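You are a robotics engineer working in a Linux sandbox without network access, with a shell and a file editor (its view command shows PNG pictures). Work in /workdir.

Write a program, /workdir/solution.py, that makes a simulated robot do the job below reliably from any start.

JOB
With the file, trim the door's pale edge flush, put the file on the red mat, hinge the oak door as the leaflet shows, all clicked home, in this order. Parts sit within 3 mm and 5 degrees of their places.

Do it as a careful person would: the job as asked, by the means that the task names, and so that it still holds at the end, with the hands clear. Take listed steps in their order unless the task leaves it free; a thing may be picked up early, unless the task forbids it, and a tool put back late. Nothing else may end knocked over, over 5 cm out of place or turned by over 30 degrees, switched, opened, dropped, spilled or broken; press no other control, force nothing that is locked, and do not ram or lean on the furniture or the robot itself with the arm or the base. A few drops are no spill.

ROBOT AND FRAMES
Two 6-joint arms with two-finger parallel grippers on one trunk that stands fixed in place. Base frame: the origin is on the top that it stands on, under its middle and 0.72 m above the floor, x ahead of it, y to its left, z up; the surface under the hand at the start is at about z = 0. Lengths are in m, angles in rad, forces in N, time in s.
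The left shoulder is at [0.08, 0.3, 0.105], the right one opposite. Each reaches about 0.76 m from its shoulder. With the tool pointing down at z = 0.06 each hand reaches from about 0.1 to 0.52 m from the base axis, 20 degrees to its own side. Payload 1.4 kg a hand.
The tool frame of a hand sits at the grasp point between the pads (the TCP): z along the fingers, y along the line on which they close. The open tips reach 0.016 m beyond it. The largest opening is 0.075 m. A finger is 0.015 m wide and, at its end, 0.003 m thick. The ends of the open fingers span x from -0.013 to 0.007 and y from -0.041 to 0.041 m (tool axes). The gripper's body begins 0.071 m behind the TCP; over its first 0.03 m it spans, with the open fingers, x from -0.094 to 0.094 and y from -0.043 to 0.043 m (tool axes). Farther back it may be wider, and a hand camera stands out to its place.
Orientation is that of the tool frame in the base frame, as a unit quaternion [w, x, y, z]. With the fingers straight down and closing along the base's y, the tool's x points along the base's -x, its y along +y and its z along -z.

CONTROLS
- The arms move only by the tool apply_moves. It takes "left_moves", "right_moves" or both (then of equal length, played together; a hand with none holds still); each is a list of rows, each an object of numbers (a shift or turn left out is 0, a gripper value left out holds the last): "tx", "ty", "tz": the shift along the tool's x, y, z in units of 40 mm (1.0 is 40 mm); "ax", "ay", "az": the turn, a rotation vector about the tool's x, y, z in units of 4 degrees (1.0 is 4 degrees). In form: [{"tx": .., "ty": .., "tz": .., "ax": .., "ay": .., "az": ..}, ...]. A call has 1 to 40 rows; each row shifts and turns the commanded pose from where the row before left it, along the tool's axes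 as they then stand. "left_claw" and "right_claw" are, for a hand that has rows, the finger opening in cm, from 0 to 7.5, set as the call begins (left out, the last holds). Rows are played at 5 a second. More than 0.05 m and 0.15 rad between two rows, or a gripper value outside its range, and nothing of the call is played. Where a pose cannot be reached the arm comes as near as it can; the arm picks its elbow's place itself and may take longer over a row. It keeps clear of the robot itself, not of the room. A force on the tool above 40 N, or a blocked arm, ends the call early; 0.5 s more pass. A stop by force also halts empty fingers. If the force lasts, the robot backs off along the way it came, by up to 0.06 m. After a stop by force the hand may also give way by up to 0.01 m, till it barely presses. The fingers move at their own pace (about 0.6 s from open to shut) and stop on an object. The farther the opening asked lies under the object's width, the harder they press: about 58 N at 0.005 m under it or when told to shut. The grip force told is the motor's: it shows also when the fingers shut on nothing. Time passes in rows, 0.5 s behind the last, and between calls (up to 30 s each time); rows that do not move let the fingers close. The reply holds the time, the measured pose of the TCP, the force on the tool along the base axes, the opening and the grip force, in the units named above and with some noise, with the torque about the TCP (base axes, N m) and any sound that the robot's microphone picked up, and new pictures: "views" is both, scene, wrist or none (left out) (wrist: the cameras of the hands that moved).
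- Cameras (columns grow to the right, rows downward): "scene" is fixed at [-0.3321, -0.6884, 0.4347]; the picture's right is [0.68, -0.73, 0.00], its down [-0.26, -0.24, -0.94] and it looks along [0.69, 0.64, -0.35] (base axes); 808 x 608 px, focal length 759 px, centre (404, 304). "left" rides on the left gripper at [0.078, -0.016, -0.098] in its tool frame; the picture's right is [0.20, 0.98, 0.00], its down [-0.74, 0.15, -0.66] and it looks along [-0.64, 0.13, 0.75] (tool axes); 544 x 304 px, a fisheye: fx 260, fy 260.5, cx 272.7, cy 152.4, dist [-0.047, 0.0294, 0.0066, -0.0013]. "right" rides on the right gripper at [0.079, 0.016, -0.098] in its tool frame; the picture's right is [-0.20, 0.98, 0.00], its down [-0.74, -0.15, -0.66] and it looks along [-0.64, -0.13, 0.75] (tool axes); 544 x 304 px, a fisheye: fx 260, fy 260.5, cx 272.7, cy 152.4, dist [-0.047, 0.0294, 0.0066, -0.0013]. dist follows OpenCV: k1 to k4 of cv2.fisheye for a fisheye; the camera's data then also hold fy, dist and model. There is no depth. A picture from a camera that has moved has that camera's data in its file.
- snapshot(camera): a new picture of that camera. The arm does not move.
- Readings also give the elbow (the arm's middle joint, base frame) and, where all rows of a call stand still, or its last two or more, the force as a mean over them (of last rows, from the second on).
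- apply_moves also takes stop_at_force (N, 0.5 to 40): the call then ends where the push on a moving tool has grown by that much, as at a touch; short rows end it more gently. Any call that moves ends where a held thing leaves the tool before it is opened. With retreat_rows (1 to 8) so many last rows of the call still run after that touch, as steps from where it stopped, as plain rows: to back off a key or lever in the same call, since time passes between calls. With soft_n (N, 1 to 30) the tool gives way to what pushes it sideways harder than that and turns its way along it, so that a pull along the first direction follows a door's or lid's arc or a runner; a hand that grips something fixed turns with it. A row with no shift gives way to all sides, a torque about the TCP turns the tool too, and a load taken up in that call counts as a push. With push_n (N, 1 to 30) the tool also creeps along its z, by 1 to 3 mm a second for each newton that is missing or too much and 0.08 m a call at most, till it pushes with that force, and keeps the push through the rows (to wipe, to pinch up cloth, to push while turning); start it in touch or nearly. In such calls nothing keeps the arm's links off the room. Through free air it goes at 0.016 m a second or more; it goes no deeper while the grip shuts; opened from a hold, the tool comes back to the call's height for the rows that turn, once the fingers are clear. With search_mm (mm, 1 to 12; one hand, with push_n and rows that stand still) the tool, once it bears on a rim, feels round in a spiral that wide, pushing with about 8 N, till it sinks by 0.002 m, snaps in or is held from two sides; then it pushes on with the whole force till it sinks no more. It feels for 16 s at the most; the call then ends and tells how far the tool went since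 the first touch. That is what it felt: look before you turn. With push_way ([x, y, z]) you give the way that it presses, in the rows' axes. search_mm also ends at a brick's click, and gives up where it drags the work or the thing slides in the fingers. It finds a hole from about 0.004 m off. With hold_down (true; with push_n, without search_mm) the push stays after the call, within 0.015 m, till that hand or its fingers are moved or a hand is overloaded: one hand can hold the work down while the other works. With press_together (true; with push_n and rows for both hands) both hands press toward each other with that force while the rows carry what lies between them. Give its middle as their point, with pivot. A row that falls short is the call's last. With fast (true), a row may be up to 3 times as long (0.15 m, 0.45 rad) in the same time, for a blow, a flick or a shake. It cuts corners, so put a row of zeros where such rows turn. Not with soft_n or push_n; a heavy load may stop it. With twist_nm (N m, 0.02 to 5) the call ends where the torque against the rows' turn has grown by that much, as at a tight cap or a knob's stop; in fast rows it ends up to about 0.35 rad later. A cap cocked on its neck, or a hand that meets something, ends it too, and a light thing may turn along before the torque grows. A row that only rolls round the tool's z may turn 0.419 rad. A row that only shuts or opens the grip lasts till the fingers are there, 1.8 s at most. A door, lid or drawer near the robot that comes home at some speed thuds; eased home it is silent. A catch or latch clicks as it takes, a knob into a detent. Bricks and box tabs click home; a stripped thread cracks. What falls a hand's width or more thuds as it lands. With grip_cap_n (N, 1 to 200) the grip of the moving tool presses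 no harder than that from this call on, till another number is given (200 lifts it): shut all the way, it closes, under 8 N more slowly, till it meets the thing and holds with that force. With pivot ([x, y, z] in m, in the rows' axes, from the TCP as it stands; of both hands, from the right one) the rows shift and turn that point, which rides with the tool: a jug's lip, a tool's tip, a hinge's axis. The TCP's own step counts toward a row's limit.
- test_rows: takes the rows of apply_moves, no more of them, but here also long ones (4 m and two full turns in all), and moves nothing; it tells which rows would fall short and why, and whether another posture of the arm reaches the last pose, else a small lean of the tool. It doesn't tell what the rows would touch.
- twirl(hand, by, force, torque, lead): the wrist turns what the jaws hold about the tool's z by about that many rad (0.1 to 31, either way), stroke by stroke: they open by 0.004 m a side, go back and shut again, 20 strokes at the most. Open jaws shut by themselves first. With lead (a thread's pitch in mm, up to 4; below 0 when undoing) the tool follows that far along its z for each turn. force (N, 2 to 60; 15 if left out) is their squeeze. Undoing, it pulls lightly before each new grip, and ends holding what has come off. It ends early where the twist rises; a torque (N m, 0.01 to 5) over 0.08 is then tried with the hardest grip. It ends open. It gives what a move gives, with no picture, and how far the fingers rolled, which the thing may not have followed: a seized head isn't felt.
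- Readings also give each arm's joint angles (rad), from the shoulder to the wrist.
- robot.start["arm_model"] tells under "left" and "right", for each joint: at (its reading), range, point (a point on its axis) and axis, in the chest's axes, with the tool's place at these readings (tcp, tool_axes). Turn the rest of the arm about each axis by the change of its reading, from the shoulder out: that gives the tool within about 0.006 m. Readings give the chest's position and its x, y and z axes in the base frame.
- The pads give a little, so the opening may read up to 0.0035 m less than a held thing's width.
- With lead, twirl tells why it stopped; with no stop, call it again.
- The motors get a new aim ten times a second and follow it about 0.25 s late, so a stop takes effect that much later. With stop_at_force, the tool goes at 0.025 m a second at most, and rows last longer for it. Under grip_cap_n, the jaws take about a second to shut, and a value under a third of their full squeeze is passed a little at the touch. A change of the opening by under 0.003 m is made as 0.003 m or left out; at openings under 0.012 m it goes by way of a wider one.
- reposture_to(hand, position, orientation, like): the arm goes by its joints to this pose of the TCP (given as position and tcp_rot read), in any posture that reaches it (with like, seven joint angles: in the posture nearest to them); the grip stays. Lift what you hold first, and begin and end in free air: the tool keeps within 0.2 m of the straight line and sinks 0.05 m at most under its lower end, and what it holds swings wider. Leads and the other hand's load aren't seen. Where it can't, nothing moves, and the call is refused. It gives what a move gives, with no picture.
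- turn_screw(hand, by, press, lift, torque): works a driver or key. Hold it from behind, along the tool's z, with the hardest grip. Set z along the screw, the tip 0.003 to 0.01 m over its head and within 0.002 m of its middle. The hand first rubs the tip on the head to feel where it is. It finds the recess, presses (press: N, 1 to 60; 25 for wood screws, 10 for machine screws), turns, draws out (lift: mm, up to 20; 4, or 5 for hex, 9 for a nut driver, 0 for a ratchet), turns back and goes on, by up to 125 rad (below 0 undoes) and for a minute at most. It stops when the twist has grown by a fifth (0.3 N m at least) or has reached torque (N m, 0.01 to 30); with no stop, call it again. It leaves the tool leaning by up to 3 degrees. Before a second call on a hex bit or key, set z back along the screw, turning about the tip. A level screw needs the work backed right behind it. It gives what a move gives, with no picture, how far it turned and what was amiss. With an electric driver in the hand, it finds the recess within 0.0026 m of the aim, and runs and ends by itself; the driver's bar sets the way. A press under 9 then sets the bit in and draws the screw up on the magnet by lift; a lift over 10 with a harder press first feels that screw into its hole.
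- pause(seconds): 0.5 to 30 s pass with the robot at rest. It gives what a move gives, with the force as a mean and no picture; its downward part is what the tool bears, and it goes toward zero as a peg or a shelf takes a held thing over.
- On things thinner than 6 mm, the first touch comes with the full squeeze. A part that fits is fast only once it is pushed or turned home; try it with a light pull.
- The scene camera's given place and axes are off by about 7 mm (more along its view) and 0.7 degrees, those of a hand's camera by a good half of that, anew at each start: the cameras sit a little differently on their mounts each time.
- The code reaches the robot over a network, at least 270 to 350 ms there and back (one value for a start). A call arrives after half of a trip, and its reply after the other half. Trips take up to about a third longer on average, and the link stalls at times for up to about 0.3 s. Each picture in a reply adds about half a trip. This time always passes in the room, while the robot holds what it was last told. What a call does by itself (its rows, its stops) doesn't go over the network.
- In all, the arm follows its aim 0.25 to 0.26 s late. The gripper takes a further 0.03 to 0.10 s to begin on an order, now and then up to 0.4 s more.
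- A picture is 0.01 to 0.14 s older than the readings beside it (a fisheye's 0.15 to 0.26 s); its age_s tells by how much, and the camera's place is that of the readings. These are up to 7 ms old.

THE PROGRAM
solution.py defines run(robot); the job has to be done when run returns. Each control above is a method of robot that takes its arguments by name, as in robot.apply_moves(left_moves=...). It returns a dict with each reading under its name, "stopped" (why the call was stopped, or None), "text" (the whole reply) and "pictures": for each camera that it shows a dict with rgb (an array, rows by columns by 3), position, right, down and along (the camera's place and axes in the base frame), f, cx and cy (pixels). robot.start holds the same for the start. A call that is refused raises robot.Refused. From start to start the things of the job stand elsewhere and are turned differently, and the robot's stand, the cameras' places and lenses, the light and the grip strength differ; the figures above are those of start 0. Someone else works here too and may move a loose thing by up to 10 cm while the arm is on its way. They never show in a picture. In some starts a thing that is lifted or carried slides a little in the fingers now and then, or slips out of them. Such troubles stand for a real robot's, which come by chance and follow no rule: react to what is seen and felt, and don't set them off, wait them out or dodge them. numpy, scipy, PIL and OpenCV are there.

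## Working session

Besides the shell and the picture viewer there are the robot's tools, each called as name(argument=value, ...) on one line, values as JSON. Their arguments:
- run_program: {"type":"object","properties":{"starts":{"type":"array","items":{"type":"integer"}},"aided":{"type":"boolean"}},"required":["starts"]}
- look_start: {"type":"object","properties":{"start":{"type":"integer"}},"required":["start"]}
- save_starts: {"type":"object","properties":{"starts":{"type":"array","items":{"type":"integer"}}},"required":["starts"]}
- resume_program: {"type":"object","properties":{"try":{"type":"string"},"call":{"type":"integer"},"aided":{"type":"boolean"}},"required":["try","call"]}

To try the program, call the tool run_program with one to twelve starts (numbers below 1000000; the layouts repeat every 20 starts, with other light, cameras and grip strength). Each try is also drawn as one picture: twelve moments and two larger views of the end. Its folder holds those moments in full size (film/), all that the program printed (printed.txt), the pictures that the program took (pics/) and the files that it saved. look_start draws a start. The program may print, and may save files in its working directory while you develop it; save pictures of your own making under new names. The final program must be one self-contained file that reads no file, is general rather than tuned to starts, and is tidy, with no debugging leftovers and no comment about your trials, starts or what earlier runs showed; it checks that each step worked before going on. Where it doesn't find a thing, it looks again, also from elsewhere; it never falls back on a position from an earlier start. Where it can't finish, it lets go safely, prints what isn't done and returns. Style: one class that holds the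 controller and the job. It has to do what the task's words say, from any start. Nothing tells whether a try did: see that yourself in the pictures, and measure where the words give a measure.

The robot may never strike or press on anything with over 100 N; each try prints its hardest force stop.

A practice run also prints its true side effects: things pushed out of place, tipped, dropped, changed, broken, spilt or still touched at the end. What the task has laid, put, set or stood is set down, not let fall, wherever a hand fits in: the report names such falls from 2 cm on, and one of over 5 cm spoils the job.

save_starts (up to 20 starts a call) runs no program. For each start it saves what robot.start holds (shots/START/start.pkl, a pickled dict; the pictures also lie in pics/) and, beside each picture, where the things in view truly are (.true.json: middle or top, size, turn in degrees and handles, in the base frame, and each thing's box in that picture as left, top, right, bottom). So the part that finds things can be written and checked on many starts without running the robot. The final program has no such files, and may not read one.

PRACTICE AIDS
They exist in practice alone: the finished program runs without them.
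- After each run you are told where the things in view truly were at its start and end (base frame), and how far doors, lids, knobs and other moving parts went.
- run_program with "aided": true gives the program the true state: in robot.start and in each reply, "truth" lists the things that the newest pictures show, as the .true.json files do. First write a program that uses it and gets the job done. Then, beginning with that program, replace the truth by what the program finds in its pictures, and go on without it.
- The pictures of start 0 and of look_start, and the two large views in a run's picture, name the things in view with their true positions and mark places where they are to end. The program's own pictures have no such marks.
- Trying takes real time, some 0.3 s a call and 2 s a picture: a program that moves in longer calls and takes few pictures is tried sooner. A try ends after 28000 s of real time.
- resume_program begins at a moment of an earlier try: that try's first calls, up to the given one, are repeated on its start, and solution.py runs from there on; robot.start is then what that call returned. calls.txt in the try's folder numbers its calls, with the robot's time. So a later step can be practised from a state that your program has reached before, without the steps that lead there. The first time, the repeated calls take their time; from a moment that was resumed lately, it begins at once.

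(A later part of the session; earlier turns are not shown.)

run_program(starts=[160,161,162,163,164,167,169,170,171,174,176,177], aided=true)

```text
start 160: the program ran to its end; ended at 1812 s after 369 calls; force stops 0; side effects: none; picture: runs/031_start160/film.png
truly, at the start (base frame, m): file middle [0.319, -0.325, 0.028], turned 30.0 degrees; small oak door middle [0.269, -0.02, 0.041], turned -90.0 degrees; red mat top [0.319, -0.325, 0.021], turned -90.0 degrees; cup hinge middle [0.225, 0.215, 0.023], turned -90.0 degrees; cup hinge middle [0.225, 0.315, 0.023], turned -90.0 degrees; expanding pin middle [0.319, 0.19, 0.017], turned -90.0 degrees; expanding pin middle [0.319, 0.235, 0.017], turned -90.0 degrees; arm cover middle [0.394, 0.215, 0.019], turned -90.0 degrees; expanding pin middle [0.293, 0.443, 0.011], turned -4.0 degrees; expanding pin middle [0.233, 0.477, 0.006], turned 176.0 degrees; arm cover middle [0.394, 0.265, 0.019], turned -90.0 degrees; hinge leaflet middle [0.594, -0.245, 0.133], turned -90.0 degrees; press leaflet middle [0.594, 0.205, 0.133], turned -90.0 degrees; door job board middle [0.319, -0.02, 0.021], turned -90.0 degrees; rough pine batten middle [0.81, -0.382, 0.014], turned 90.0 degrees
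truly, at the end (base frame, m): file middle [0.185, 0.039, 0.057], turned -22.0 degrees; small oak door middle [0.27, -0.021, 0.041], turned -90.0 degrees; red mat top [0.319, -0.325, 0.021], turned -90.0 degrees; cup hinge middle [0.225, 0.215, 0.023], turned -90.0 degrees; cup hinge middle [0.225, 0.315, 0.023], turned -90.0 degrees; expanding pin middle [0.319, 0.19, 0.017], turned -90.0 degrees; expanding pin middle [0.319, 0.235, 0.017], turned -90.0 degrees; arm cover middle [0.394, 0.215, 0.019], turned -90.0 degrees; expanding pin middle [0.293, 0.443, 0.011], turned -4.0 degrees; expanding pin middle [0.294, 0.517, 0.007], turned 53.0 degrees; arm cover middle [0.394, 0.265, 0.019], turned -90.0 degrees; hinge leaflet middle [0.594, -0.245, 0.133], turned -90.0 degrees; press leaflet middle [0.594, 0.205, 0.133], turned -90.0 degrees; door job board middle [0.319, -0.02, 0.021], turned -90.0 degrees
Not done: the file is not on the mat, so the door is not hinged.
RESULT None
 end call 369 real 2635 wait 2430 cpu 129

start 161: the program ran to its end; ended at 2038 s after 429 calls; force stops 2, the hardest at 40 N; side effects: none; picture: runs/031_start161/film.png
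truly, at the start (base frame, m): file middle [0.319, -0.325, 0.028], turned 30.0 degrees; small oak door middle [0.269, -0.02, 0.041], turned -90.0 degrees; red mat top [0.319, -0.325, 0.021], turned -90.0 degrees; cup hinge middle [0.225, 0.215, 0.023], turned -90.0 degrees; cup hinge middle [0.225, 0.315, 0.023], turned -90.0 degrees; expanding pin middle [0.133, 0.229, 0.011], turned -127.0 degrees; expanding pin middle [0.319, 0.235, 0.017], turned -90.0 degrees; arm cover middle [0.394, 0.215, 0.019], turned -90.0 degrees; expanding pin middle [0.319, 0.28, 0.017], turned -90.0 degrees; expanding pin middle [0.319, 0.325, 0.017], turned -90.0 degrees; arm cover middle [0.394, 0.265, 0.019], turned -90.0 degrees; hinge leaflet middle [0.594, -0.245, 0.133], turned -90.0 degrees; press leaflet middle [0.594, 0.205, 0.133], turned -90.0 degrees; door job board middle [0.319, -0.02, 0.021], turned -90.0 degrees; rough pine batten middle [0.81, -0.382, 0.014], turned 90.0 degrees; white spirit bottle middle [0.76, -0.04, 0.122], turned 70.0 degrees
truly, at the end (base frame, m): file middle [0.322, -0.325, 0.028], turned 30.0 degrees; small oak door middle [0.269, -0.021, 0.041], turned -90.0 degrees; red mat top [0.319, -0.325, 0.021], turned -90.0 degrees; cup hinge middle [0.373, -0.106, 0.056], turned -90.0 degrees; cup hinge middle [0.372, 0.065, 0.056], turned -88.0 degrees; expanding pin middle [0.337, -0.13, 0.052], turned -133.0 degrees; arm cover middle [0.394, 0.215, 0.019], turned -90.0 degrees; expanding pin middle [0.337, -0.082, 0.052], turned -147.0 degrees; expanding pin middle [0.338, 0.04, 0.052], turned -161.0 degrees; arm cover middle [0.394, 0.265, 0.019], turned -90.0 degrees; door job board middle [0.319, -0.02, 0.021], turned -90.0 degrees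; press leaflet middle [0.594, 0.205, 0.133], turned -90.0 degrees
CAPPED
 end call 429 real 3005 wait 2720 cpu 210

start 162: the program ran to its end; ended at 1679 s after 347 calls; force stops 0; side effects: none; picture: runs/031_start162/film.png
truly, at the start (base frame, m): file middle [0.369, -0.225, 0.028], turned 30.0 degrees; small oak door middle [0.319, 0.08, 0.041], turned -90.0 degrees; red mat top [0.369, -0.225, 0.021], turned -90.0 degrees; cup hinge middle [0.275, 0.315, 0.023], turned -90.0 degrees; cup hinge middle [0.275, 0.415, 0.023], turned -90.0 degrees; expanding pin middle [0.369, 0.523, 0.011], turned -108.0 degrees; expanding pin middle [0.369, 0.335, 0.017], turned -90.0 degrees; arm cover middle [0.444, 0.315, 0.019], turned -90.0 degrees; expanding pin middle [0.183, 0.47, 0.011], turned 4.0 degrees; expanding pin middle [0.369, 0.425, 0.017], turned -90.0 degrees; arm cover middle [0.444, 0.365, 0.019], turned -90.0 degrees; press leaflet middle [0.644, 0.305, 0.133], turned -90.0 degrees; door job board middle [0.369, 0.08, 0.021], turned -90.0 degrees; hinge leaflet middle [0.644, -0.145, 0.133], turned -90.0 degrees
truly, at the end (base frame, m): file middle [0.375, -0.223, 0.028], turned 30.0 degrees; small oak door middle [0.319, 0.08, 0.041], turned -90.0 degrees; red mat top [0.369, -0.225, 0.021], turned -90.0 degrees; cup hinge middle [0.421, -0.003, 0.047], turned -89.0 degrees; expanding pin middle [0.278, -0.009, 0.061], turned 169.0 degrees; expanding pin middle [0.183, 0.47, 0.011], turned 4.0 degrees; press leaflet middle [0.644, 0.305, 0.133], turned -90.0 degrees; door job board middle [0.369, 0.08, 0.021], turned -90.0 degrees
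Not done: not every hinge is fitted, and the steps after that are left.
RESULT None
 end call 347 real 2587 wait 2307 cpu 201

start 163: the program ran to its end; ended at 588 s after 117 calls; force stops 0; side effects: none; picture: runs/031_start163/film.png
truly, at the start (base frame, m): file middle [0.319, -0.325, 0.028], turned 30.0 degrees; small oak door middle [0.269, -0.02, 0.041], turned -90.0 degrees; red mat top [0.319, -0.325, 0.021], turned -90.0 degrees; cup hinge middle [0.225, 0.215, 0.023], turned -90.0 degrees; cup hinge middle [0.225, 0.315, 0.023], turned -90.0 degrees; expanding pin middle [0.319, 0.19, 0.017], turned -90.0 degrees; expanding pin middle [0.319, 0.235, 0.017], turned -90.0 degrees; arm cover middle [0.394, 0.215, 0.019], turned -90.0 degrees; expanding pin middle [0.319, 0.28, 0.017], turned -90.0 degrees; expanding pin middle [0.353, 0.465, 0.006], turned 162.0 degrees; arm cover middle [0.394, 0.265, 0.019], turned -90.0 degrees; hinge leaflet middle [0.594, -0.245, 0.133], turned -90.0 degrees; press leaflet middle [0.594, 0.205, 0.133], turned -90.0 degrees; door job board middle [0.319, -0.02, 0.021], turned -90.0 degrees; rough pine batten middle [0.81, -0.382, 0.014], turned 90.0 degrees
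truly, at the end (base frame, m): file middle [0.319, -0.325, 0.028], turned 30.0 degrees; small oak door middle [0.269, -0.02, 0.041], turned -90.0 degrees; red mat top [0.319, -0.325, 0.021], turned -90.0 degrees; cup hinge middle [0.225, 0.215, 0.023], turned -90.0 degrees; cup hinge middle [0.225, 0.315, 0.023], turned -90.0 degrees; expanding pin middle [0.319, 0.19, 0.017], turned -90.0 degrees; expanding pin middle [0.319, 0.235, 0.017], turned -90.0 degrees; arm cover middle [0.394, 0.215, 0.019], turned -90.0 degrees; expanding pin middle [0.319, 0.28, 0.017], turned -90.0 degrees; expanding pin middle [0.353, 0.465, 0.006], turned 162.0 degrees; arm cover middle [0.394, 0.265, 0.019], turned -90.0 degrees; press leaflet middle [0.594, 0.205, 0.133], turned -90.0 degrees; door job board middle [0.319, -0.02, 0.021], turned -90.0 degrees
Not done: the file was not found, so the door is not hinged.
RESULT None
 end call 117 real 814 wait 638 cpu 101

start 164: the program ran to its end; ended at 1300 s after 350 calls; force stops 0; side effects: none; picture: runs/031_start164/film.png
truly, at the start (base frame, m): file middle [0.369, -0.275, 0.028], turned 30.0 degrees; small oak door middle [0.319, 0.03, 0.041], turned -90.0 degrees; red mat top [0.369, -0.275, 0.021], turned -90.0 degrees; cup hinge middle [0.275, 0.265, 0.023], turned -90.0 degrees; cup hinge middle [0.275, 0.365, 0.023], turned -90.0 degrees; expanding pin middle [0.369, 0.24, 0.017], turned -90.0 degrees; expanding pin middle [0.259, 0.508, 0.006], turned 177.0 degrees; arm cover middle [0.444, 0.265, 0.019], turned -90.0 degrees; expanding pin middle [0.181, 0.47, 0.011], turned -90.0 degrees; expanding pin middle [0.136, 0.253, 0.006], turned 108.0 degrees; arm cover middle [0.444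, 0.315, 0.019], turned -90.0 degrees; press leaflet middle [0.644, 0.255, 0.133], turned -90.0 degrees; hinge leaflet middle [0.644, -0.195, 0.133], turned -90.0 degrees; door job board middle [0.369, 0.03, 0.021], turned -90.0 degrees
truly, at the end (base frame, m): file middle [0.367, -0.275, 0.028], turned 30.0 degrees; small oak door middle [0.318, 0.031, 0.041], turned -90.0 degrees; red mat top [0.369, -0.275, 0.021], turned -90.0 degrees; cup hinge middle [0.421, -0.054, 0.055], turned -90.0 degrees; cup hinge middle [0.421, 0.115, 0.056], turned -90.0 degrees; expanding pin middle [0.387, -0.078, 0.052], turned -138.0 degrees; expanding pin middle [0.386, 0.14, 0.052], turned 118.0 degrees; arm cover middle [0.436, -0.054, 0.073], turned -90.0 degrees; expanding pin middle [0.386, -0.03, 0.052], turned 120.0 degrees; expanding pin middle [0.386, 0.092, 0.052], turned 34.0 degrees; arm cover middle [0.436, 0.115, 0.073], turned -91.0 degrees; press leaflet middle [0.644, 0.255, 0.133], turned -90.0 degrees; hinge leaflet middle [0.644, -0.195, 0.133], turned -90.0 degrees
The edge is flush, the file is on the mat and the door is hinged.
RESULT None
 end call 350 real 2480 wait 2348 cpu 72

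start 167: the program ran to its end; ended at 1713 s after 453 calls; force stops 0; side effects: none; picture: runs/031_start167/film.png
truly, at the start (base frame, m): file middle [0.319, -0.225, 0.028], turned 30.0 degrees; small oak door middle [0.269, 0.08, 0.041], turned -90.0 degrees; red mat top [0.319, -0.225, 0.021], turned -90.0 degrees; cup hinge middle [0.225, 0.315, 0.023], turned -90.0 degrees; cup hinge middle [0.144, 0.437, 0.016], turned -76.0 degrees; expanding pin middle [0.319, 0.29, 0.017], turned -90.0 degrees; expanding pin middle [0.319, 0.335, 0.017], turned -90.0 degrees; arm cover middle [0.394, 0.315, 0.019], turned -90.0 degrees; expanding pin middle [0.319, 0.38, 0.017], turned -90.0 degrees; expanding pin middle [0.319, 0.425, 0.017], turned -90.0 degrees; arm cover middle [0.394, 0.365, 0.019], turned -90.0 degrees; press leaflet middle [0.594, 0.305, 0.133], turned -90.0 degrees; hinge leaflet middle [0.594, -0.145, 0.133], turned -90.0 degrees; door job board middle [0.319, 0.08, 0.021], turned -90.0 degrees; rough pine batten middle [0.81, -0.282, 0.014], turned 90.0 degrees; white spirit bottle middle [0.76, 0.06, 0.122], turned 70.0 degrees
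truly, at the end (base frame, m): file middle [0.322, -0.223, 0.028], turned 30.0 degrees; small oak door middle [0.269, 0.08, 0.041], turned -90.0 degrees; red mat top [0.319, -0.225, 0.021], turned -90.0 degrees; cup hinge middle [0.373, -0.004, 0.055], turned -89.0 degrees; expanding pin middle [0.338, 0.019, 0.052], turned -148.0 degrees; expanding pin middle [0.338, -0.029, 0.052], turned -176.0 degrees; arm cover middle [0.387, -0.004, 0.073], turned -90.0 degrees; press leaflet middle [0.594, 0.305, 0.133], turned -90.0 degrees; door job board middle [0.319, 0.08, 0.021], turned -90.0 degrees; hinge leaflet middle [0.594, -0.145, 0.133], turned -90.0 degrees
The edge is flush, the file is on the mat and the door is hinged.
RESULT None
 end call 453 real 2967 wait 2791 cpu 108

start 169: the program ran to its end; ended at 1427 s after 371 calls; force stops 2, the hardest at 40 N; side effects: none; picture: runs/031_start169/film.png
truly, at the start (base frame, m): file middle [0.319, -0.325, 0.028], turned 30.0 degrees; small oak door middle [0.269, -0.02, 0.041], turned -90.0 degrees; red mat top [0.319, -0.325, 0.021], turned -90.0 degrees; cup hinge middle [0.225, 0.215, 0.023], turned -90.0 degrees; cup hinge middle [0.225, 0.315, 0.023], turned -90.0 degrees; expanding pin middle [0.319, 0.19, 0.017], turned -90.0 degrees; expanding pin middle [0.132, 0.203, 0.011], turned -113.0 degrees; arm cover middle [0.394, 0.215, 0.019], turned -90.0 degrees; expanding pin middle [0.319, 0.28, 0.017], turned -90.0 degrees; expanding pin middle [0.347, 0.42, 0.011], turned -37.0 degrees; arm cover middle [0.394, 0.265, 0.019], turned -90.0 degrees; hinge leaflet middle [0.594, -0.245, 0.133], turned -90.0 degrees; press leaflet middle [0.594, 0.205, 0.133], turned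 -90.0 degrees; door job board middle [0.319, -0.02, 0.021], turned -90.0 degrees; rough pine batten middle [0.81, -0.382, 0.014], turned 90.0 degrees; white spirit bottle middle [0.76, -0.04, 0.122], turned 70.0 degrees
truly, at the end (base frame, m): file middle [0.321, -0.322, 0.028], turned 30.0 degrees; small oak door middle [0.269, -0.02, 0.041], turned -90.0 degrees; red mat top [0.319, -0.325, 0.021], turned -90.0 degrees; cup hinge middle [0.373, -0.104, 0.056], turned -90.0 degrees; cup hinge middle [0.373, 0.065, 0.056], turned -89.0 degrees; expanding pin middle [0.337, -0.081, 0.052], turned -131.0 degrees; expanding pin middle [0.337, 0.089, 0.053], turned 139.0 degrees; arm cover middle [0.387, 0.066, 0.073], turned -90.0 degrees; expanding pin middle [0.337, -0.129, 0.052], turned -147.0 degrees; expanding pin middle [0.337, 0.041, 0.052], turned -8.0 degrees; arm cover middle [0.387, -0.105, 0.074], turned -90.0 degrees; hinge leaflet middle [0.594, -0.245, 0.133], turned -90.0 degrees; press leaflet middle [0.594, 0.205, 0.133], turned -90.0 degrees; door job board middle [0.319, -0.02, 0.021], turned -90.0 degrees
The edge is flush, the file is on the mat and the door is hinged.
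RESULT None
 end call 371 real 2581 wait 2434 cpu 75

start 170: the program ran to its end; ended at 2035 s after 424 calls; force stops 0; side effects: none; picture: runs/031_start170/film.png
truly, at the start (base frame, m): file middle [0.369, -0.175, 0.028], turned 30.0 degrees; small oak door middle [0.319, 0.13, 0.041], turned -90.0 degrees; red mat top [0.369, -0.175, 0.021], turned -90.0 degrees; cup hinge middle [0.275, 0.365, 0.023], turned -90.0 degrees; cup hinge middle [0.325, 0.555, 0.02], turned -159.0 degrees; expanding pin middle [0.184, 0.066, 0.011], turned 33.0 degrees; expanding pin middle [0.369, 0.385, 0.017], turned -90.0 degrees; arm cover middle [0.18, 0.38, 0.011], turned -89.0 degrees; expanding pin middle [0.178, 0.348, 0.006], turned 83.0 degrees; expanding pin middle [0.257, 0.476, 0.017], turned 138.0 degrees; arm cover middle [0.178, 0.441, 0.011], turned 84.0 degrees; hinge leaflet middle [0.644, -0.095, 0.133], turned -90.0 degrees; door job board middle [0.369, 0.13, 0.021], turned -90.0 degrees
truly, at the end (base frame, m): file middle [0.375, -0.176, 0.028], turned 30.0 degrees; small oak door middle [0.319, 0.129, 0.041], turned -90.0 degrees; red mat top [0.369, -0.175, 0.021], turned -90.0 degrees; cup hinge middle [0.422, 0.043, 0.056], turned -91.0 degrees; cup hinge middle [0.423, 0.214, 0.056], turned -90.0 degrees; expanding pin middle [0.387, 0.02, 0.052], turned 79.0 degrees; arm cover middle [0.179, 0.38, 0.011], turned -90.0 degrees; expanding pin middle [0.387, 0.068, 0.052], turned 67.0 degrees; arm cover middle [0.176, 0.44, 0.01], turned 89.0 degrees; door job board middle [0.369, 0.13, 0.021], turned -90.0 degrees; hinge leaflet middle [0.644, -0.095, 0.133], turned -90.0 degrees; white spirit bottle middle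 [0.81, 0.11, 0.122], turned 70.0 degrees; press leaflet middle [0.644, 0.355, 0.133], turned -90.0 degrees; lid middle [0.81, 0.11, 0.236], turned 70.0 degrees
CAPPED
 end call 424 real 3001 wait 2664 cpu 254

start 171: the program ran to its end; ended at 1476 s after 371 calls; force stops 0; side effects: none; picture: runs/031_start171/film.png
truly, at the start (base frame, m): file middle [0.369, -0.375, 0.028], turned 30.0 degrees; small oak door middle [0.319, -0.07, 0.041], turned -90.0 degrees; red mat top [0.369, -0.375, 0.021], turned -90.0 degrees; cup hinge middle [0.275, 0.165, 0.023], turned -90.0 degrees; cup hinge middle [0.275, 0.265, 0.023], turned -90.0 degrees; expanding pin middle [0.139, 0.227, 0.006], turned -86.0 degrees; expanding pin middle [0.369, 0.185, 0.017], turned -90.0 degrees; arm cover middle [0.444, 0.165, 0.019], turned -90.0 degrees; expanding pin middle [0.369, 0.23, 0.017], turned -90.0 degrees; expanding pin middle [0.369, 0.275, 0.017], turned -90.0 degrees; arm cover middle [0.444, 0.215, 0.019], turned -90.0 degrees; hinge leaflet middle [0.644, -0.295, 0.133], turned -90.0 degrees; door job board middle [0.369, -0.07, 0.021], turned -90.0 degrees; press leaflet middle [0.644, 0.155, 0.133], turned -90.0 degrees
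truly, at the end (base frame, m): file middle [0.36, -0.369, 0.028], turned 30.0 degrees; small oak door middle [0.318, -0.07, 0.041], turned -90.0 degrees; red mat top [0.369, -0.375, 0.021], turned -90.0 degrees; cup hinge middle [0.421, -0.155, 0.055], turned -90.0 degrees; cup hinge middle [0.421, 0.015, 0.055], turned -90.0 degrees; expanding pin middle [0.386, 0.039, 0.052], turned 154.0 degrees; expanding pin middle [0.386, -0.179, 0.052], turned -109.0 degrees; arm cover middle [0.436, 0.016, 0.073], turned -90.0 degrees; expanding pin middle [0.386, -0.009, 0.052], turned -134.0 degrees; expanding pin middle [0.386, -0.131, 0.052], turned -138.0 degrees; arm cover middle [0.436, -0.155, 0.073], turned 90.0 degrees; door job board middle [0.369, -0.07, 0.021], turned -90.0 degrees; hinge leaflet middle [0.644, -0.295, 0.133], turned -90.0 degrees
The edge is flush, the file is on the mat and the door is hinged.
RESULT None
 end call 371 real 2664 wait 2501 cpu 100

start 174: the program ran to its end; ended at 1880 s after 489 calls; force stops 1, the hardest at 40 N; side effects: none; picture: runs/031_start174/film.png
truly, at the start (base frame, m): file middle [0.369, -0.375, 0.028], turned 30.0 degrees; small oak door middle [0.319, -0.07, 0.041], turned -90.0 degrees; red mat top [0.369, -0.375, 0.021], turned -90.0 degrees; cup hinge middle [0.275, 0.165, 0.023], turned -90.0 degrees; cup hinge middle [0.275, 0.265, 0.023], turned -90.0 degrees; expanding pin middle [0.369, 0.14, 0.017], turned -90.0 degrees; expanding pin middle [0.16, 0.112, 0.011], turned 82.0 degrees; arm cover middle [0.176, 0.185, 0.009], turned 6.0 degrees; expanding pin middle [0.408, 0.371, 0.006], turned -171.0 degrees; expanding pin middle [0.274, 0.369, 0.011], turned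 45.0 degrees; arm cover middle [0.444, 0.215, 0.019], turned -90.0 degrees; hinge leaflet middle [0.644, -0.295, 0.133], turned -90.0 degrees; door job board middle [0.369, -0.07, 0.021], turned -90.0 degrees; press leaflet middle [0.644, 0.155, 0.133], turned -90.0 degrees
truly, at the end (base frame, m): file middle [0.376, -0.374, 0.028], turned 30.0 degrees; small oak door middle [0.318, -0.07, 0.041], turned -90.0 degrees; red mat top [0.369, -0.375, 0.021], turned -90.0 degrees; cup hinge middle [0.421, -0.155, 0.055], turned -90.0 degrees; cup hinge middle [0.422, 0.015, 0.056], turned -90.0 degrees; expanding pin middle [0.386, -0.179, 0.052], turned -133.0 degrees; expanding pin middle [0.386, -0.009, 0.052], turned -55.0 degrees; arm cover middle [0.325, 0.315, 0.025], turned 106.0 degrees; expanding pin middle [0.386, -0.131, 0.052], turned -2.0 degrees; expanding pin middle [0.386, 0.039, 0.052], turned -91.0 degrees; arm cover middle [0.436, -0.155, 0.073], turned 90.0 degrees; press leaflet middle [0.644, 0.155, 0.133], turned -90.0 degrees; door job board middle [0.369, -0.07, 0.021], turned -90.0 degrees; hinge leaflet middle [0.644, -0.295, 0.133], turned -90.0 degrees
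CAPPED
 end call 489 real 3005 wait 2800 cpu 127

start 176: the program ran to its end; ended at 1409 s after 381 calls; force stops 0; side effects: none; picture: runs/031_start176/film.png
truly, at the start (base frame, m): file middle [0.369, -0.275, 0.028], turned 30.0 degrees; small oak door middle [0.319, 0.03, 0.041], turned -90.0 degrees; red mat top [0.369, -0.275, 0.021], turned -90.0 degrees; cup hinge middle [0.275, 0.265, 0.023], turned -90.0 degrees; cup hinge middle [0.275, 0.365, 0.023], turned -90.0 degrees; expanding pin middle [0.369, 0.24, 0.017], turned -90.0 degrees; expanding pin middle [0.187, 0.407, 0.011], turned -59.0 degrees; arm cover middle [0.375, 0.48, 0.009], turned -91.0 degrees; expanding pin middle [0.369, 0.33, 0.017], turned -90.0 degrees; expanding pin middle [0.328, 0.463, 0.017], turned -35.0 degrees; arm cover middle [0.177, 0.333, 0.009], turned -158.0 degrees; hinge leaflet middle [0.644, -0.195, 0.133], turned -90.0 degrees; door job board middle [0.369, 0.03, 0.021], turned -90.0 degrees
truly, at the end (base frame, m): file middle [0.372, -0.273, 0.028], turned 30.0 degrees; small oak door middle [0.32, 0.031, 0.041], turned -90.0 degrees; red mat top [0.369, -0.275, 0.021], turned -90.0 degrees; cup hinge middle [0.423, -0.055, 0.055], turned -90.0 degrees; cup hinge middle [0.423, 0.116, 0.055], turned -90.0 degrees; expanding pin middle [0.388, -0.03, 0.052], turned -116.0 degrees; expanding pin middle [0.388, 0.092, 0.052], turned -75.0 degrees; arm cover middle [0.437, -0.055, 0.073], turned -90.0 degrees; expanding pin middle [0.388, -0.078, 0.052], turned -157.0 degrees; expanding pin middle [0.388, 0.14, 0.052], turned 171.0 degrees; arm cover middle [0.437, 0.116, 0.073], turned 90.0 degrees; press leaflet middle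 [0.644, 0.255, 0.133], turned -90.0 degrees; door job board middle [0.369, 0.03, 0.021], turned -90.0 degrees; hinge leaflet middle [0.644, -0.195, 0.133], turned -90.0 degrees
The edge is flush, the file is on the mat and the door is hinged.
RESULT None
 end call 381 real 2354 wait 2169 cpu 112

start 177: the program ran to its end; ended at 1916 s after 421 calls; force stops 0; side effects: none; picture: runs/031_start177/film.png
truly, at the start (base frame, m): file middle [0.369, -0.375, 0.028], turned 30.0 degrees; small oak door middle [0.319, -0.07, 0.041], turned -90.0 degrees; red mat top [0.369, -0.375, 0.021], turned -90.0 degrees; cup hinge middle [0.275, 0.165, 0.023], turned -90.0 degrees; cup hinge middle [0.275, 0.265, 0.023], turned -90.0 degrees; expanding pin middle [0.145, 0.139, 0.006], turned 106.0 degrees; expanding pin middle [0.369, 0.185, 0.017], turned -90.0 degrees; arm cover middle [0.183, 0.238, 0.006], turned 0.0 degrees; expanding pin middle [0.369, 0.23, 0.017], turned -90.0 degrees; expanding pin middle [0.369, 0.275, 0.017], turned -90.0 degrees; arm cover middle [0.317, 0.376, 0.006], turned 106.0 degrees; hinge leaflet middle [0.644, -0.295, 0.133], turned -90.0 degrees; door job board middle [0.369, -0.07, 0.021], turned -90.0 degrees; press leaflet middle [0.644, 0.155, 0.133], turned -90.0 degrees
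truly, at the end (base frame, m): file middle [0.371, -0.372, 0.028], turned 30.0 degrees; small oak door middle [0.319, -0.069, 0.041], turned -90.0 degrees; red mat top [0.369, -0.375, 0.021], turned -90.0 degrees; cup hinge middle [0.422, -0.155, 0.055], turned -90.0 degrees; cup hinge middle [0.421, 0.016, 0.056], turned -90.0 degrees; expanding pin middle [0.385, 0.042, 0.058], turned -145.0 degrees; expanding pin middle [0.387, -0.178, 0.052], turned -133.0 degrees; arm cover middle [0.183, 0.238, 0.006], turned 0.0 degrees; expanding pin middle [0.387, -0.008, 0.052], turned -132.0 degrees; expanding pin middle [0.387, -0.13, 0.052], turned -141.0 degrees; arm cover middle [0.317, 0.376, 0.006], turned 106.0 degrees; door job board middle [0.369, -0.07, 0.021], turned -90.0 degrees; hinge leaflet middle [0.644, -0.295, 0.133], turned -90.0 degrees; press leaflet middle [0.644, 0.155, 0.133], turned -90.0 degrees; white spirit bottle middle [0.81, -0.09, 0.122], turned 70.0 degrees; lid middle [0.81, -0.09, 0.236], turned 70.0 degrees
CAPPED
 end call 421 real 3000 wait 2762 cpu 159
```

```bash
cd /workdir/runs; grep -v "look v" 031_start163/trace.txt | cut -c1-170 | head -30; echo ======160; grep -v "look v\|stroked" 031_start160/trace.txt | cut -c1-150 | sed -n 8,75p
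```

```text
16 v14 examine hinge [-120, 235, 18] t0 h-0 share 0.26 err [-0.4, 0.1, 0.3] t0 y-90.0
18 v16 examine hinge [-119, 335, 19] t0 h2 share 0.24 err [0.6, 0.6, 1.0] t0 y-90.0
20 v18 examine pin [0, 254, 18] t0 h45 share 0.14 err [0.1, -1.5, 0.2] t0 y-90.0
22 v20 examine pin [-164, -138, 48] t90 h94 share 0.05 err [-163.9, -346.5, 30.7] t0 y-90.0
24 v22 examine pin [1, 299, 18] t0 h3 share 0.14 err [0.8, -0.6, -0.4] t0 y-90.0
26 v24 examine pin [1, 210, 17] t0 h-152 share 0.14 err [0.5, 0.1, -0.6] t0 y-90.0
28 v26 examine pin [-118, 212, 23] t90 h53 share 0.06 err [-118.4, 1.4, 6.3] t0 y-90.0
30 v28 examine pin [-151, 150, 51] t90 h-82 share -0.02 err [-150.8, -61.2, 34.5] t0 y-90.0
30 v28 examine pin False share 0.00 no truth
32 v30 examine cover [75, 284, 19] t0 h-178 share 0.39 err [0.3, -1.2, 0.2] t0 y-90.0
34 v32 examine cover [77, 236, 18] t0 h-0 share 0.40 err [2.1, 0.8, -0.7] t0 y-90.0
checkpoint trim call 34 real 285 wait 164 cpu 45
35 v33 examine file False share 0.00 no truth
48 v46 examine file False share 0.00 no truth
54 v52 examine file [-218, 311, 21] t5 h-176 share 0.14 err [-140.3, 621.4, -0.3] t1 y30.0
62 v60 examine file False share 0.00 no truth
63 v61 examine file False share 0.00 no truth
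76 v74 examine file False share 0.00 no truth
88 v86 examine file False share 0.00 no truth
89 v87 examine file False share 0.00 no truth
102 v100 examine file False share 0.00 no truth
108 v106 examine file [-218, 312, 21] t5 h-176 share 0.14 err [-140.4, 621.5, -0.3] t1 y30.0
116 v114 examine file False share 0.00 no truth
RESULT None
end call 117 real 814 wait 638 cpu 101
======160
36 v30 examine pin [-114, 220, 27] t149 h-108 share 0.09 err [-114.1, 10.1, 11.2] t0 y-90.0
38 v32 examine cover [75, 235, 19] t0 h0 share 0.51 err [-0.2, -0.2, 0.6] t0 y-90.0
40 v34 examine cover [75, 285, 19] t0 h-180 share 0.50 err [-0.2, -0.4, 0.5] t0 y-90.0
checkpoint trim call 40 real 302 wait 195 cpu 40
45 v37 examine file [-6, -310, 29] t2 h31 share 0.75 err [-72.5, -45.3, 2.8] t1 y30.0
47 v38 hover file [-2, -307, 29] t2 h29 share 0.22 err [-69.9, -40.3, 2.8] t1 y30.0 moved [3.8, 2.9, 0.0, 0.0, 0.0, -1.7]
50  shut miss [-0.5, 0.1, 0.2, -0.4, 0.4, -0.0] w 0.0226
51    stretch [-0.15 -0.1 ] 12.5 1.765
52 v39  in hand [0.4, 1.5, 2.0] share 0.04 agree 0.68 [-118, -136, 72] t2 h13 err [-76.8, -17.8, -2.9] t2 y13.0
59    stretch [-0.1  -0.04] 42.5 0.871
60 v40  in hand [1.3, 3.7, 5.0] share 0.02 agree 0.63 [-135, -75, 65] t2 h43 err [-58.7, -54.1, 0.2] t0 y42.0
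61 v41  in hand [0.3, 0.7, 1.0] share 0.00 agree 0.62 [-136, -75, 72] t3 h43 err [-58.2, -54.0, -4.6] t2 y42.0
68    stretch [-0.06  0.01] 52.5 0.962
69 v42  in hand [-0.3, -0.7, -1.0] share 0.00 agree 0.65 [-141, -23, 73] t4 h52 err [-49.5, -63.1, -10.8] t9 y51.0
76    stretch [-0.01  0.06] 62.5 1.083
77 v43  in hand [1.3, 2.9, 4.0] share -0.02 agree 0.68 [-149, 21, 66] t2 h63 err [-36.9, -71.5, -2.5] t2 y62.0
78 v44  in hand [0.0, 0.0, 0.0] share -0.03 agree 0.65 [-150, 22, 70] t2 h63 err [-37.0, -71.2, -8.0] t5 y62.0
79 v45  in hand [-0.3, -0.7, -1.0] share -0.00 agree 0.85 [2, -305, 41] t1 h30 err [-69.7, -39.3, -2.0] t1 y30.0
87 v47 examine file [-2, -309, 29] t2 h30 share 0.75 err [-72.6, -44.5, 2.8] t1 y30.0
89 v48 hover file [2, -306, 29] t2 h28 share 0.22 err [-70.0, -39.3, 2.8] t1 y30.0 moved [4.0, 2.8, 0.0, -0.0, -0.0, -2.0]
93  shut miss [0.4, -0.1, 0.7, 0.0, 0.3, 0.2] w 0.0226
94    stretch [-0.01  0.06] 57.5 0.727
95 v49  in hand [0.2, 0.7, 1.0] share 0.03 agree 0.68 [-145, 24, 69] t2 h57 err [-42.5, -68.9, -3.9] t3 y58.0
101 v50  in hand [-1.0, -3.8, -5.0] share 0.15 agree 0.90 [-5, -308, 42] t3 h30 err [-70.3, -39.4, -3.8] t4 y30.0
102 v51  in hand [0.0, 0.0, 0.0] share 0.14 agree 0.93 [0, -305, 39] t1 h30 err [-70.0, -40.3, 1.0] t1 y30.0
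110 v53 examine file [-3, -310, 29] t2 h31 share 0.72 err [-72.9, -46.3, 2.8] t1 y30.0
112 v54 hover file [2, -306, 29] t2 h29 share 0.23 err [-69.3, -40.0, 2.8] t1 y30.0 moved [5.0, 3.9, 0.0, 0.0, -0.0, -2.0]
117  shut miss [1.8, -1.1, 0.7, -0.0, -0.4, 0.0] w 0.0226
118    stretch [-0.01  0.06] 72.5 2.734
119 v55  in hand [0.0, 0.0, 0.0] share -0.01 agree 0.65 [-156, 14, 68] t2 h72 err [-23.1, -76.4, -3.3] t2 y73.0
123 v56  in hand [-1.2, -5.2, -7.0] share 0.17 agree 0.92 [-3, -305, 49] t5 h30 err [-70.0, -40.3, -7.2] t6 y30.0
124 v57  in hand [0.0, 0.0, 0.0] share 0.15 agree 0.91 [0, -304, 40] t1 h30 err [-70.7, -39.9, 1.6] t1 y30.0
132 v59 examine file [-3, -310, 29] t2 h31 share 0.74 err [-74.0, -46.3, 2.8] t1 y30.0
134 v60 hover file [1, -304, 29] t2 h32 share 0.16 err [-69.6, -41.0, 2.8] t1 y30.0 moved [4.0, 6.1, 0.0, 0.0, 0.0, 0.6]
139  shut miss [1.4, 0.3, 1.1, 0.1, -0.0, -0.2] w 0.0224
140    stretch [-0.01  0.06] 67.5 3.559
141 v61  in hand [1.7, 2.5, 4.0] share 0.01 agree 0.62 [-153, 21, 63] t2 h67 err [-31.3, -73.4, -1.0] t2 y67.0
148    stretch [0.04 0.1 ] 72.5 2.123
149 v62  in hand [-3.3, -5.1, -8.0] share 0.02 agree 0.64 [-153, 64, 78] t10 h72 err [-23.9, -75.1, -13.0] t9 y72.0
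150 v63  in hand [0.0, 0.0, 0.0] share 0.03 agree 0.66 [-154, 65, 70] t2 h72 err [-24.2, -76.0, -1.9] t1 y72.0
157    stretch [0.1  0.15] 72.5 1.561
158 v64  in hand [-1.1, -2.0, -3.0] share 0.03 agree 0.70 [-158, 114, 74] t5 h72 err [-24.6, -75.6, -4.8] t4 y72.0
170 v65  in hand [-0.9, -2.1, -3.0] share 0.10 agree 0.90 [0, -307, 47] t1 h31 err [-69.8, -40.5, 1.1] t1 y31.0
171 v66  in hand [0.0, 0.0, 0.0] share 0.10 agree 0.89 [1, -305, 41] t2 h30 err [-69.5, -40.0, 4.6] t3 y30.0
179 v68 examine file [0, -310, 29] t2 h32 share 0.75 err [-73.1, -46.2, 2.8] t1 y31.0
181 v69 hover file [6, -308, 29] t2 h29 share 0.24 err [-69.8, -40.6, 2.8] t1 y31.0 moved [5.3, 2.0, 0.0, -0.0, 0.0, -3.0]
186  shut miss [0.2, 1.0, 0.8, -0.0, -0.5, -0.0] w 0.0226
187    stretch [0.1  0.15] 72.5 7.431
188 v70  in hand [-0.3, -0.7, -1.0] share 0.00 agree 0.71 [-159, 113, 68] t3 h73 err [-22.6, -76.1, -3.8] t2 y74.0
193 v71  in hand [-1.7, -5.9, -8.0] share 0.13 agree 0.92 [-1, -306, 50] t6 h30 err [-69.1, -39.8, -7.3] t6 y30.0
194 v72  in hand [0.0, 0.0, 0.0] share 0.13 agree 0.92 [0, -305, 41] t1 h30 err [-69.5, -39.9, 2.9] t2 y30.0
202 v74 examine file [-4, -308, 29] t2 h31 share 0.75 err [-73.5, -45.5, 2.8] t1 y30.0
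204 v75 hover file [1, -305, 29] t2 h29 share 0.22 err [-70.1, -39.7, 2.8] t1 y30.0 moved [4.7, 3.4, 0.0, -0.0, 0.0, -2.0]
209  shut miss [2.3, -0.7, 0.7, 0.0, -0.3, 0.4] w 0.0226
210    stretch [0.1  0.15] -17.5 5.565
211 v76  in hand [0.0, 0.0, 0.0] share -0.00 agree 0.75 [-121, 75, 71] t4 h-18 err [-76.1, 25.1, -5.8] t4 y-17.0
227 v80 examine file [122, 158, 39] t11 h0 share 0.24 err [179.3, 99.0, -2.7] t16 y-22.0
231 ridges [0, 0, 0, 0, 1, 1, 3, 4, 10, 8, 5, 1, 1, 1, 1, 1, 0, 0, 0, 0, 7, 9, 5, 1, 1, 0, 2, 2, 1]
233 v84 examine file [-6, -8, 56] t3 h-33 share 0.18 err [63.3, -24.3, 3.1] t16 y-22.0
250 v96 examine file [122, 164, 37] t10 h3 share 0.19 err [179.4, 101.0, -5.3] t16 y-22.0
298 v131 examine file [122, 163, 39] t11 h2 share 0.23 err [179.6, 100.7, -3.4] t16 y-22.0
298 PLAN file [122, 163, 39] t11 h2 c 3.3 right g25/0.0 y2 p37 s0 -> [0, -305, 29] t2 h30 y30 p46 s0 final
300 v132 hover file [129, 161, 39] t11 h-1 share 0.05 err [186.6, 102.7, -3.4] t16 y-22.0 moved [7.1, -1.7, 0.0, -0.0, 0.0, -2.8]
303 v134 examine file [-94, 35, 53] t0 h-29 share 0.26 err [-29.0, 12.9, -4.3] t16 y-22.0
303 PLAN file [-94, 35, 53] t0 h-29 c inf left g25/0.0 y-29 p-0 s0 -> [-94, 35, 53] t0 h-29 y-29 p-0 s0 stage
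304 v135 examine file [124, 170, 36] t10 h5 share 0.16 err [181.9, 104.1, -6.9] t16 y-22.0
319 v146 examine file [123, 164, 37] t10 h3 share 0.21 err [179.9, 101.1, -5.3] t16 y-22.0
319 PLAN file [123, 164, 37] t10 h3 c 2.8 right g25/0.0 y3 p33 s0 -> [0, -305, 29] t2 h30 y30 p42 s0 final
```

```bash
cd /workdir/runs; grep -v "look v\|examine" 031_start160/trace.txt | cut -c1-190 | sed -n '/stretch \[-0.06/,/ridges/p' | grep -v "hover\|shut" | cut -c1-110 | head -70; cd ../dev; cat sv.py; python sv.py a.png 3 1 031_start163:33 031_start163:3,14 031_start160:35,76,77 2>&1 | tail -2
```

```text
68    stretch [-0.06  0.01] 52.5 0.962
69 v42  in hand [-0.3, -0.7, -1.0] share 0.00 agree 0.65 [-141, -23, 73] t4 h52 err [-49.5, -63.1, -10.8] t9 y
76    stretch [-0.01  0.06] 62.5 1.083
77 v43  in hand [1.3, 2.9, 4.0] share -0.02 agree 0.68 [-149, 21, 66] t2 h63 err [-36.9, -71.5, -2.5] t2 y62.0
78 v44  in hand [0.0, 0.0, 0.0] share -0.03 agree 0.65 [-150, 22, 70] t2 h63 err [-37.0, -71.2, -8.0] t5 y62.0
79 v45  in hand [-0.3, -0.7, -1.0] share -0.00 agree 0.85 [2, -305, 41] t1 h30 err [-69.7, -39.3, -2.0] t1 y30
94    stretch [-0.01  0.06] 57.5 0.727
95 v49  in hand [0.2, 0.7, 1.0] share 0.03 agree 0.68 [-145, 24, 69] t2 h57 err [-42.5, -68.9, -3.9] t3 y58.0
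99    stroked [-9.0, -11.1, -11.0, -3.0, 1.2, 0.3]
101 v50  in hand [-1.0, -3.8, -5.0] share 0.15 agree 0.90 [-5, -308, 42] t3 h30 err [-70.3, -39.4, -3.8] t4 y3
102 v51  in hand [0.0, 0.0, 0.0] share 0.14 agree 0.93 [0, -305, 39] t1 h30 err [-70.0, -40.3, 1.0] t1 y30.0
118    stretch [-0.01  0.06] 72.5 2.734
119 v55  in hand [0.0, 0.0, 0.0] share -0.01 agree 0.65 [-156, 14, 68] t2 h72 err [-23.1, -76.4, -3.3] t2 y73.
121    stroked [-5.7, -15.8, -12.7, -4.4, 1.6, 0.3]
123 v56  in hand [-1.2, -5.2, -7.0] share 0.17 agree 0.92 [-3, -305, 49] t5 h30 err [-70.0, -40.3, -7.2] t6 y3
124 v57  in hand [0.0, 0.0, 0.0] share 0.15 agree 0.91 [0, -304, 40] t1 h30 err [-70.7, -39.9, 1.6] t1 y30.0
140    stretch [-0.01  0.06] 67.5 3.559
141 v61  in hand [1.7, 2.5, 4.0] share 0.01 agree 0.62 [-153, 21, 63] t2 h67 err [-31.3, -73.4, -1.0] t2 y67.0
148    stretch [0.04 0.1 ] 72.5 2.123
149 v62  in hand [-3.3, -5.1, -8.0] share 0.02 agree 0.64 [-153, 64, 78] t10 h72 err [-23.9, -75.1, -13.0] t9 
150 v63  in hand [0.0, 0.0, 0.0] share 0.03 agree 0.66 [-154, 65, 70] t2 h72 err [-24.2, -76.0, -1.9] t1 y72.0
157    stretch [0.1  0.15] 72.5 1.561
158 v64  in hand [-1.1, -2.0, -3.0] share 0.03 agree 0.70 [-158, 114, 74] t5 h72 err [-24.6, -75.6, -4.8] t4 y
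168    stroked [-11.8, -2.9, -7.9, -1.2, 1.2, 1.8]
170 v65  in hand [-0.9, -2.1, -3.0] share 0.10 agree 0.90 [0, -307, 47] t1 h31 err [-69.8, -40.5, 1.1] t1 y31.
171 v66  in hand [0.0, 0.0, 0.0] share 0.10 agree 0.89 [1, -305, 41] t2 h30 err [-69.5, -40.0, 4.6] t3 y30.0
187    stretch [0.1  0.15] 72.5 7.431
188 v70  in hand [-0.3, -0.7, -1.0] share 0.00 agree 0.71 [-159, 113, 68] t3 h73 err [-22.6, -76.1, -3.8] t2 y
191    stroked [-14.9, -12.9, -16.4, -4.0, 2.2, 1.8]
193 v71  in hand [-1.7, -5.9, -8.0] share 0.13 agree 0.92 [-1, -306, 50] t6 h30 err [-69.1, -39.8, -7.3] t6 y3
194 v72  in hand [0.0, 0.0, 0.0] share 0.13 agree 0.92 [0, -305, 41] t1 h30 err [-69.5, -39.9, 2.9] t2 y30.0
210    stretch [0.1  0.15] -17.5 5.565
211 v76  in hand [0.0, 0.0, 0.0] share -0.00 agree 0.75 [-121, 75, 71] t4 h-18 err [-76.1, 25.1, -5.8] t4 y-17
213    stroked [-1.5, -10.4, 0.5, -3.1, -0.5, 0.2]
214    stroked [-0.2, -10.1, 0.9, -3.1, -0.3, 0.4]
216    stroked [-1.7, -9.5, -0.2, -2.5, -0.2, -0.0]
217    stroked [-0.9, -8.4, 0.0, -2.7, -0.0, 0.5]
231 ridges [0, 0, 0, 0, 1, 1, 3, 4, 10, 8, 5, 1, 1, 1, 1, 1, 0, 0, 0, 0, 7, 9, 5, 1, 1, 0, 2, 2, 1]
"""sv.py out cols scale run:n,n,n ..."""
import sys,glob; from util import *
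out,cols,scale=sys.argv[1],int(sys.argv[2]),float(sys.argv[3]); ims=[]
for a in sys.argv[4:]:
    r,ns=a.split(':'); d=glob.glob(f'/workdir/runs/{r}*')[0]
    for n in ns.split(','):
        im=big(load(f'{d}/v{int(n):03d}.pkl'),scale,.8)[::-1,::-1].copy(); cv2.putText(im,f'{r}:{n}',(4,14),0,.45,(0,255,0)); ims.append(im)
save(out,grid(ims,cols))
```

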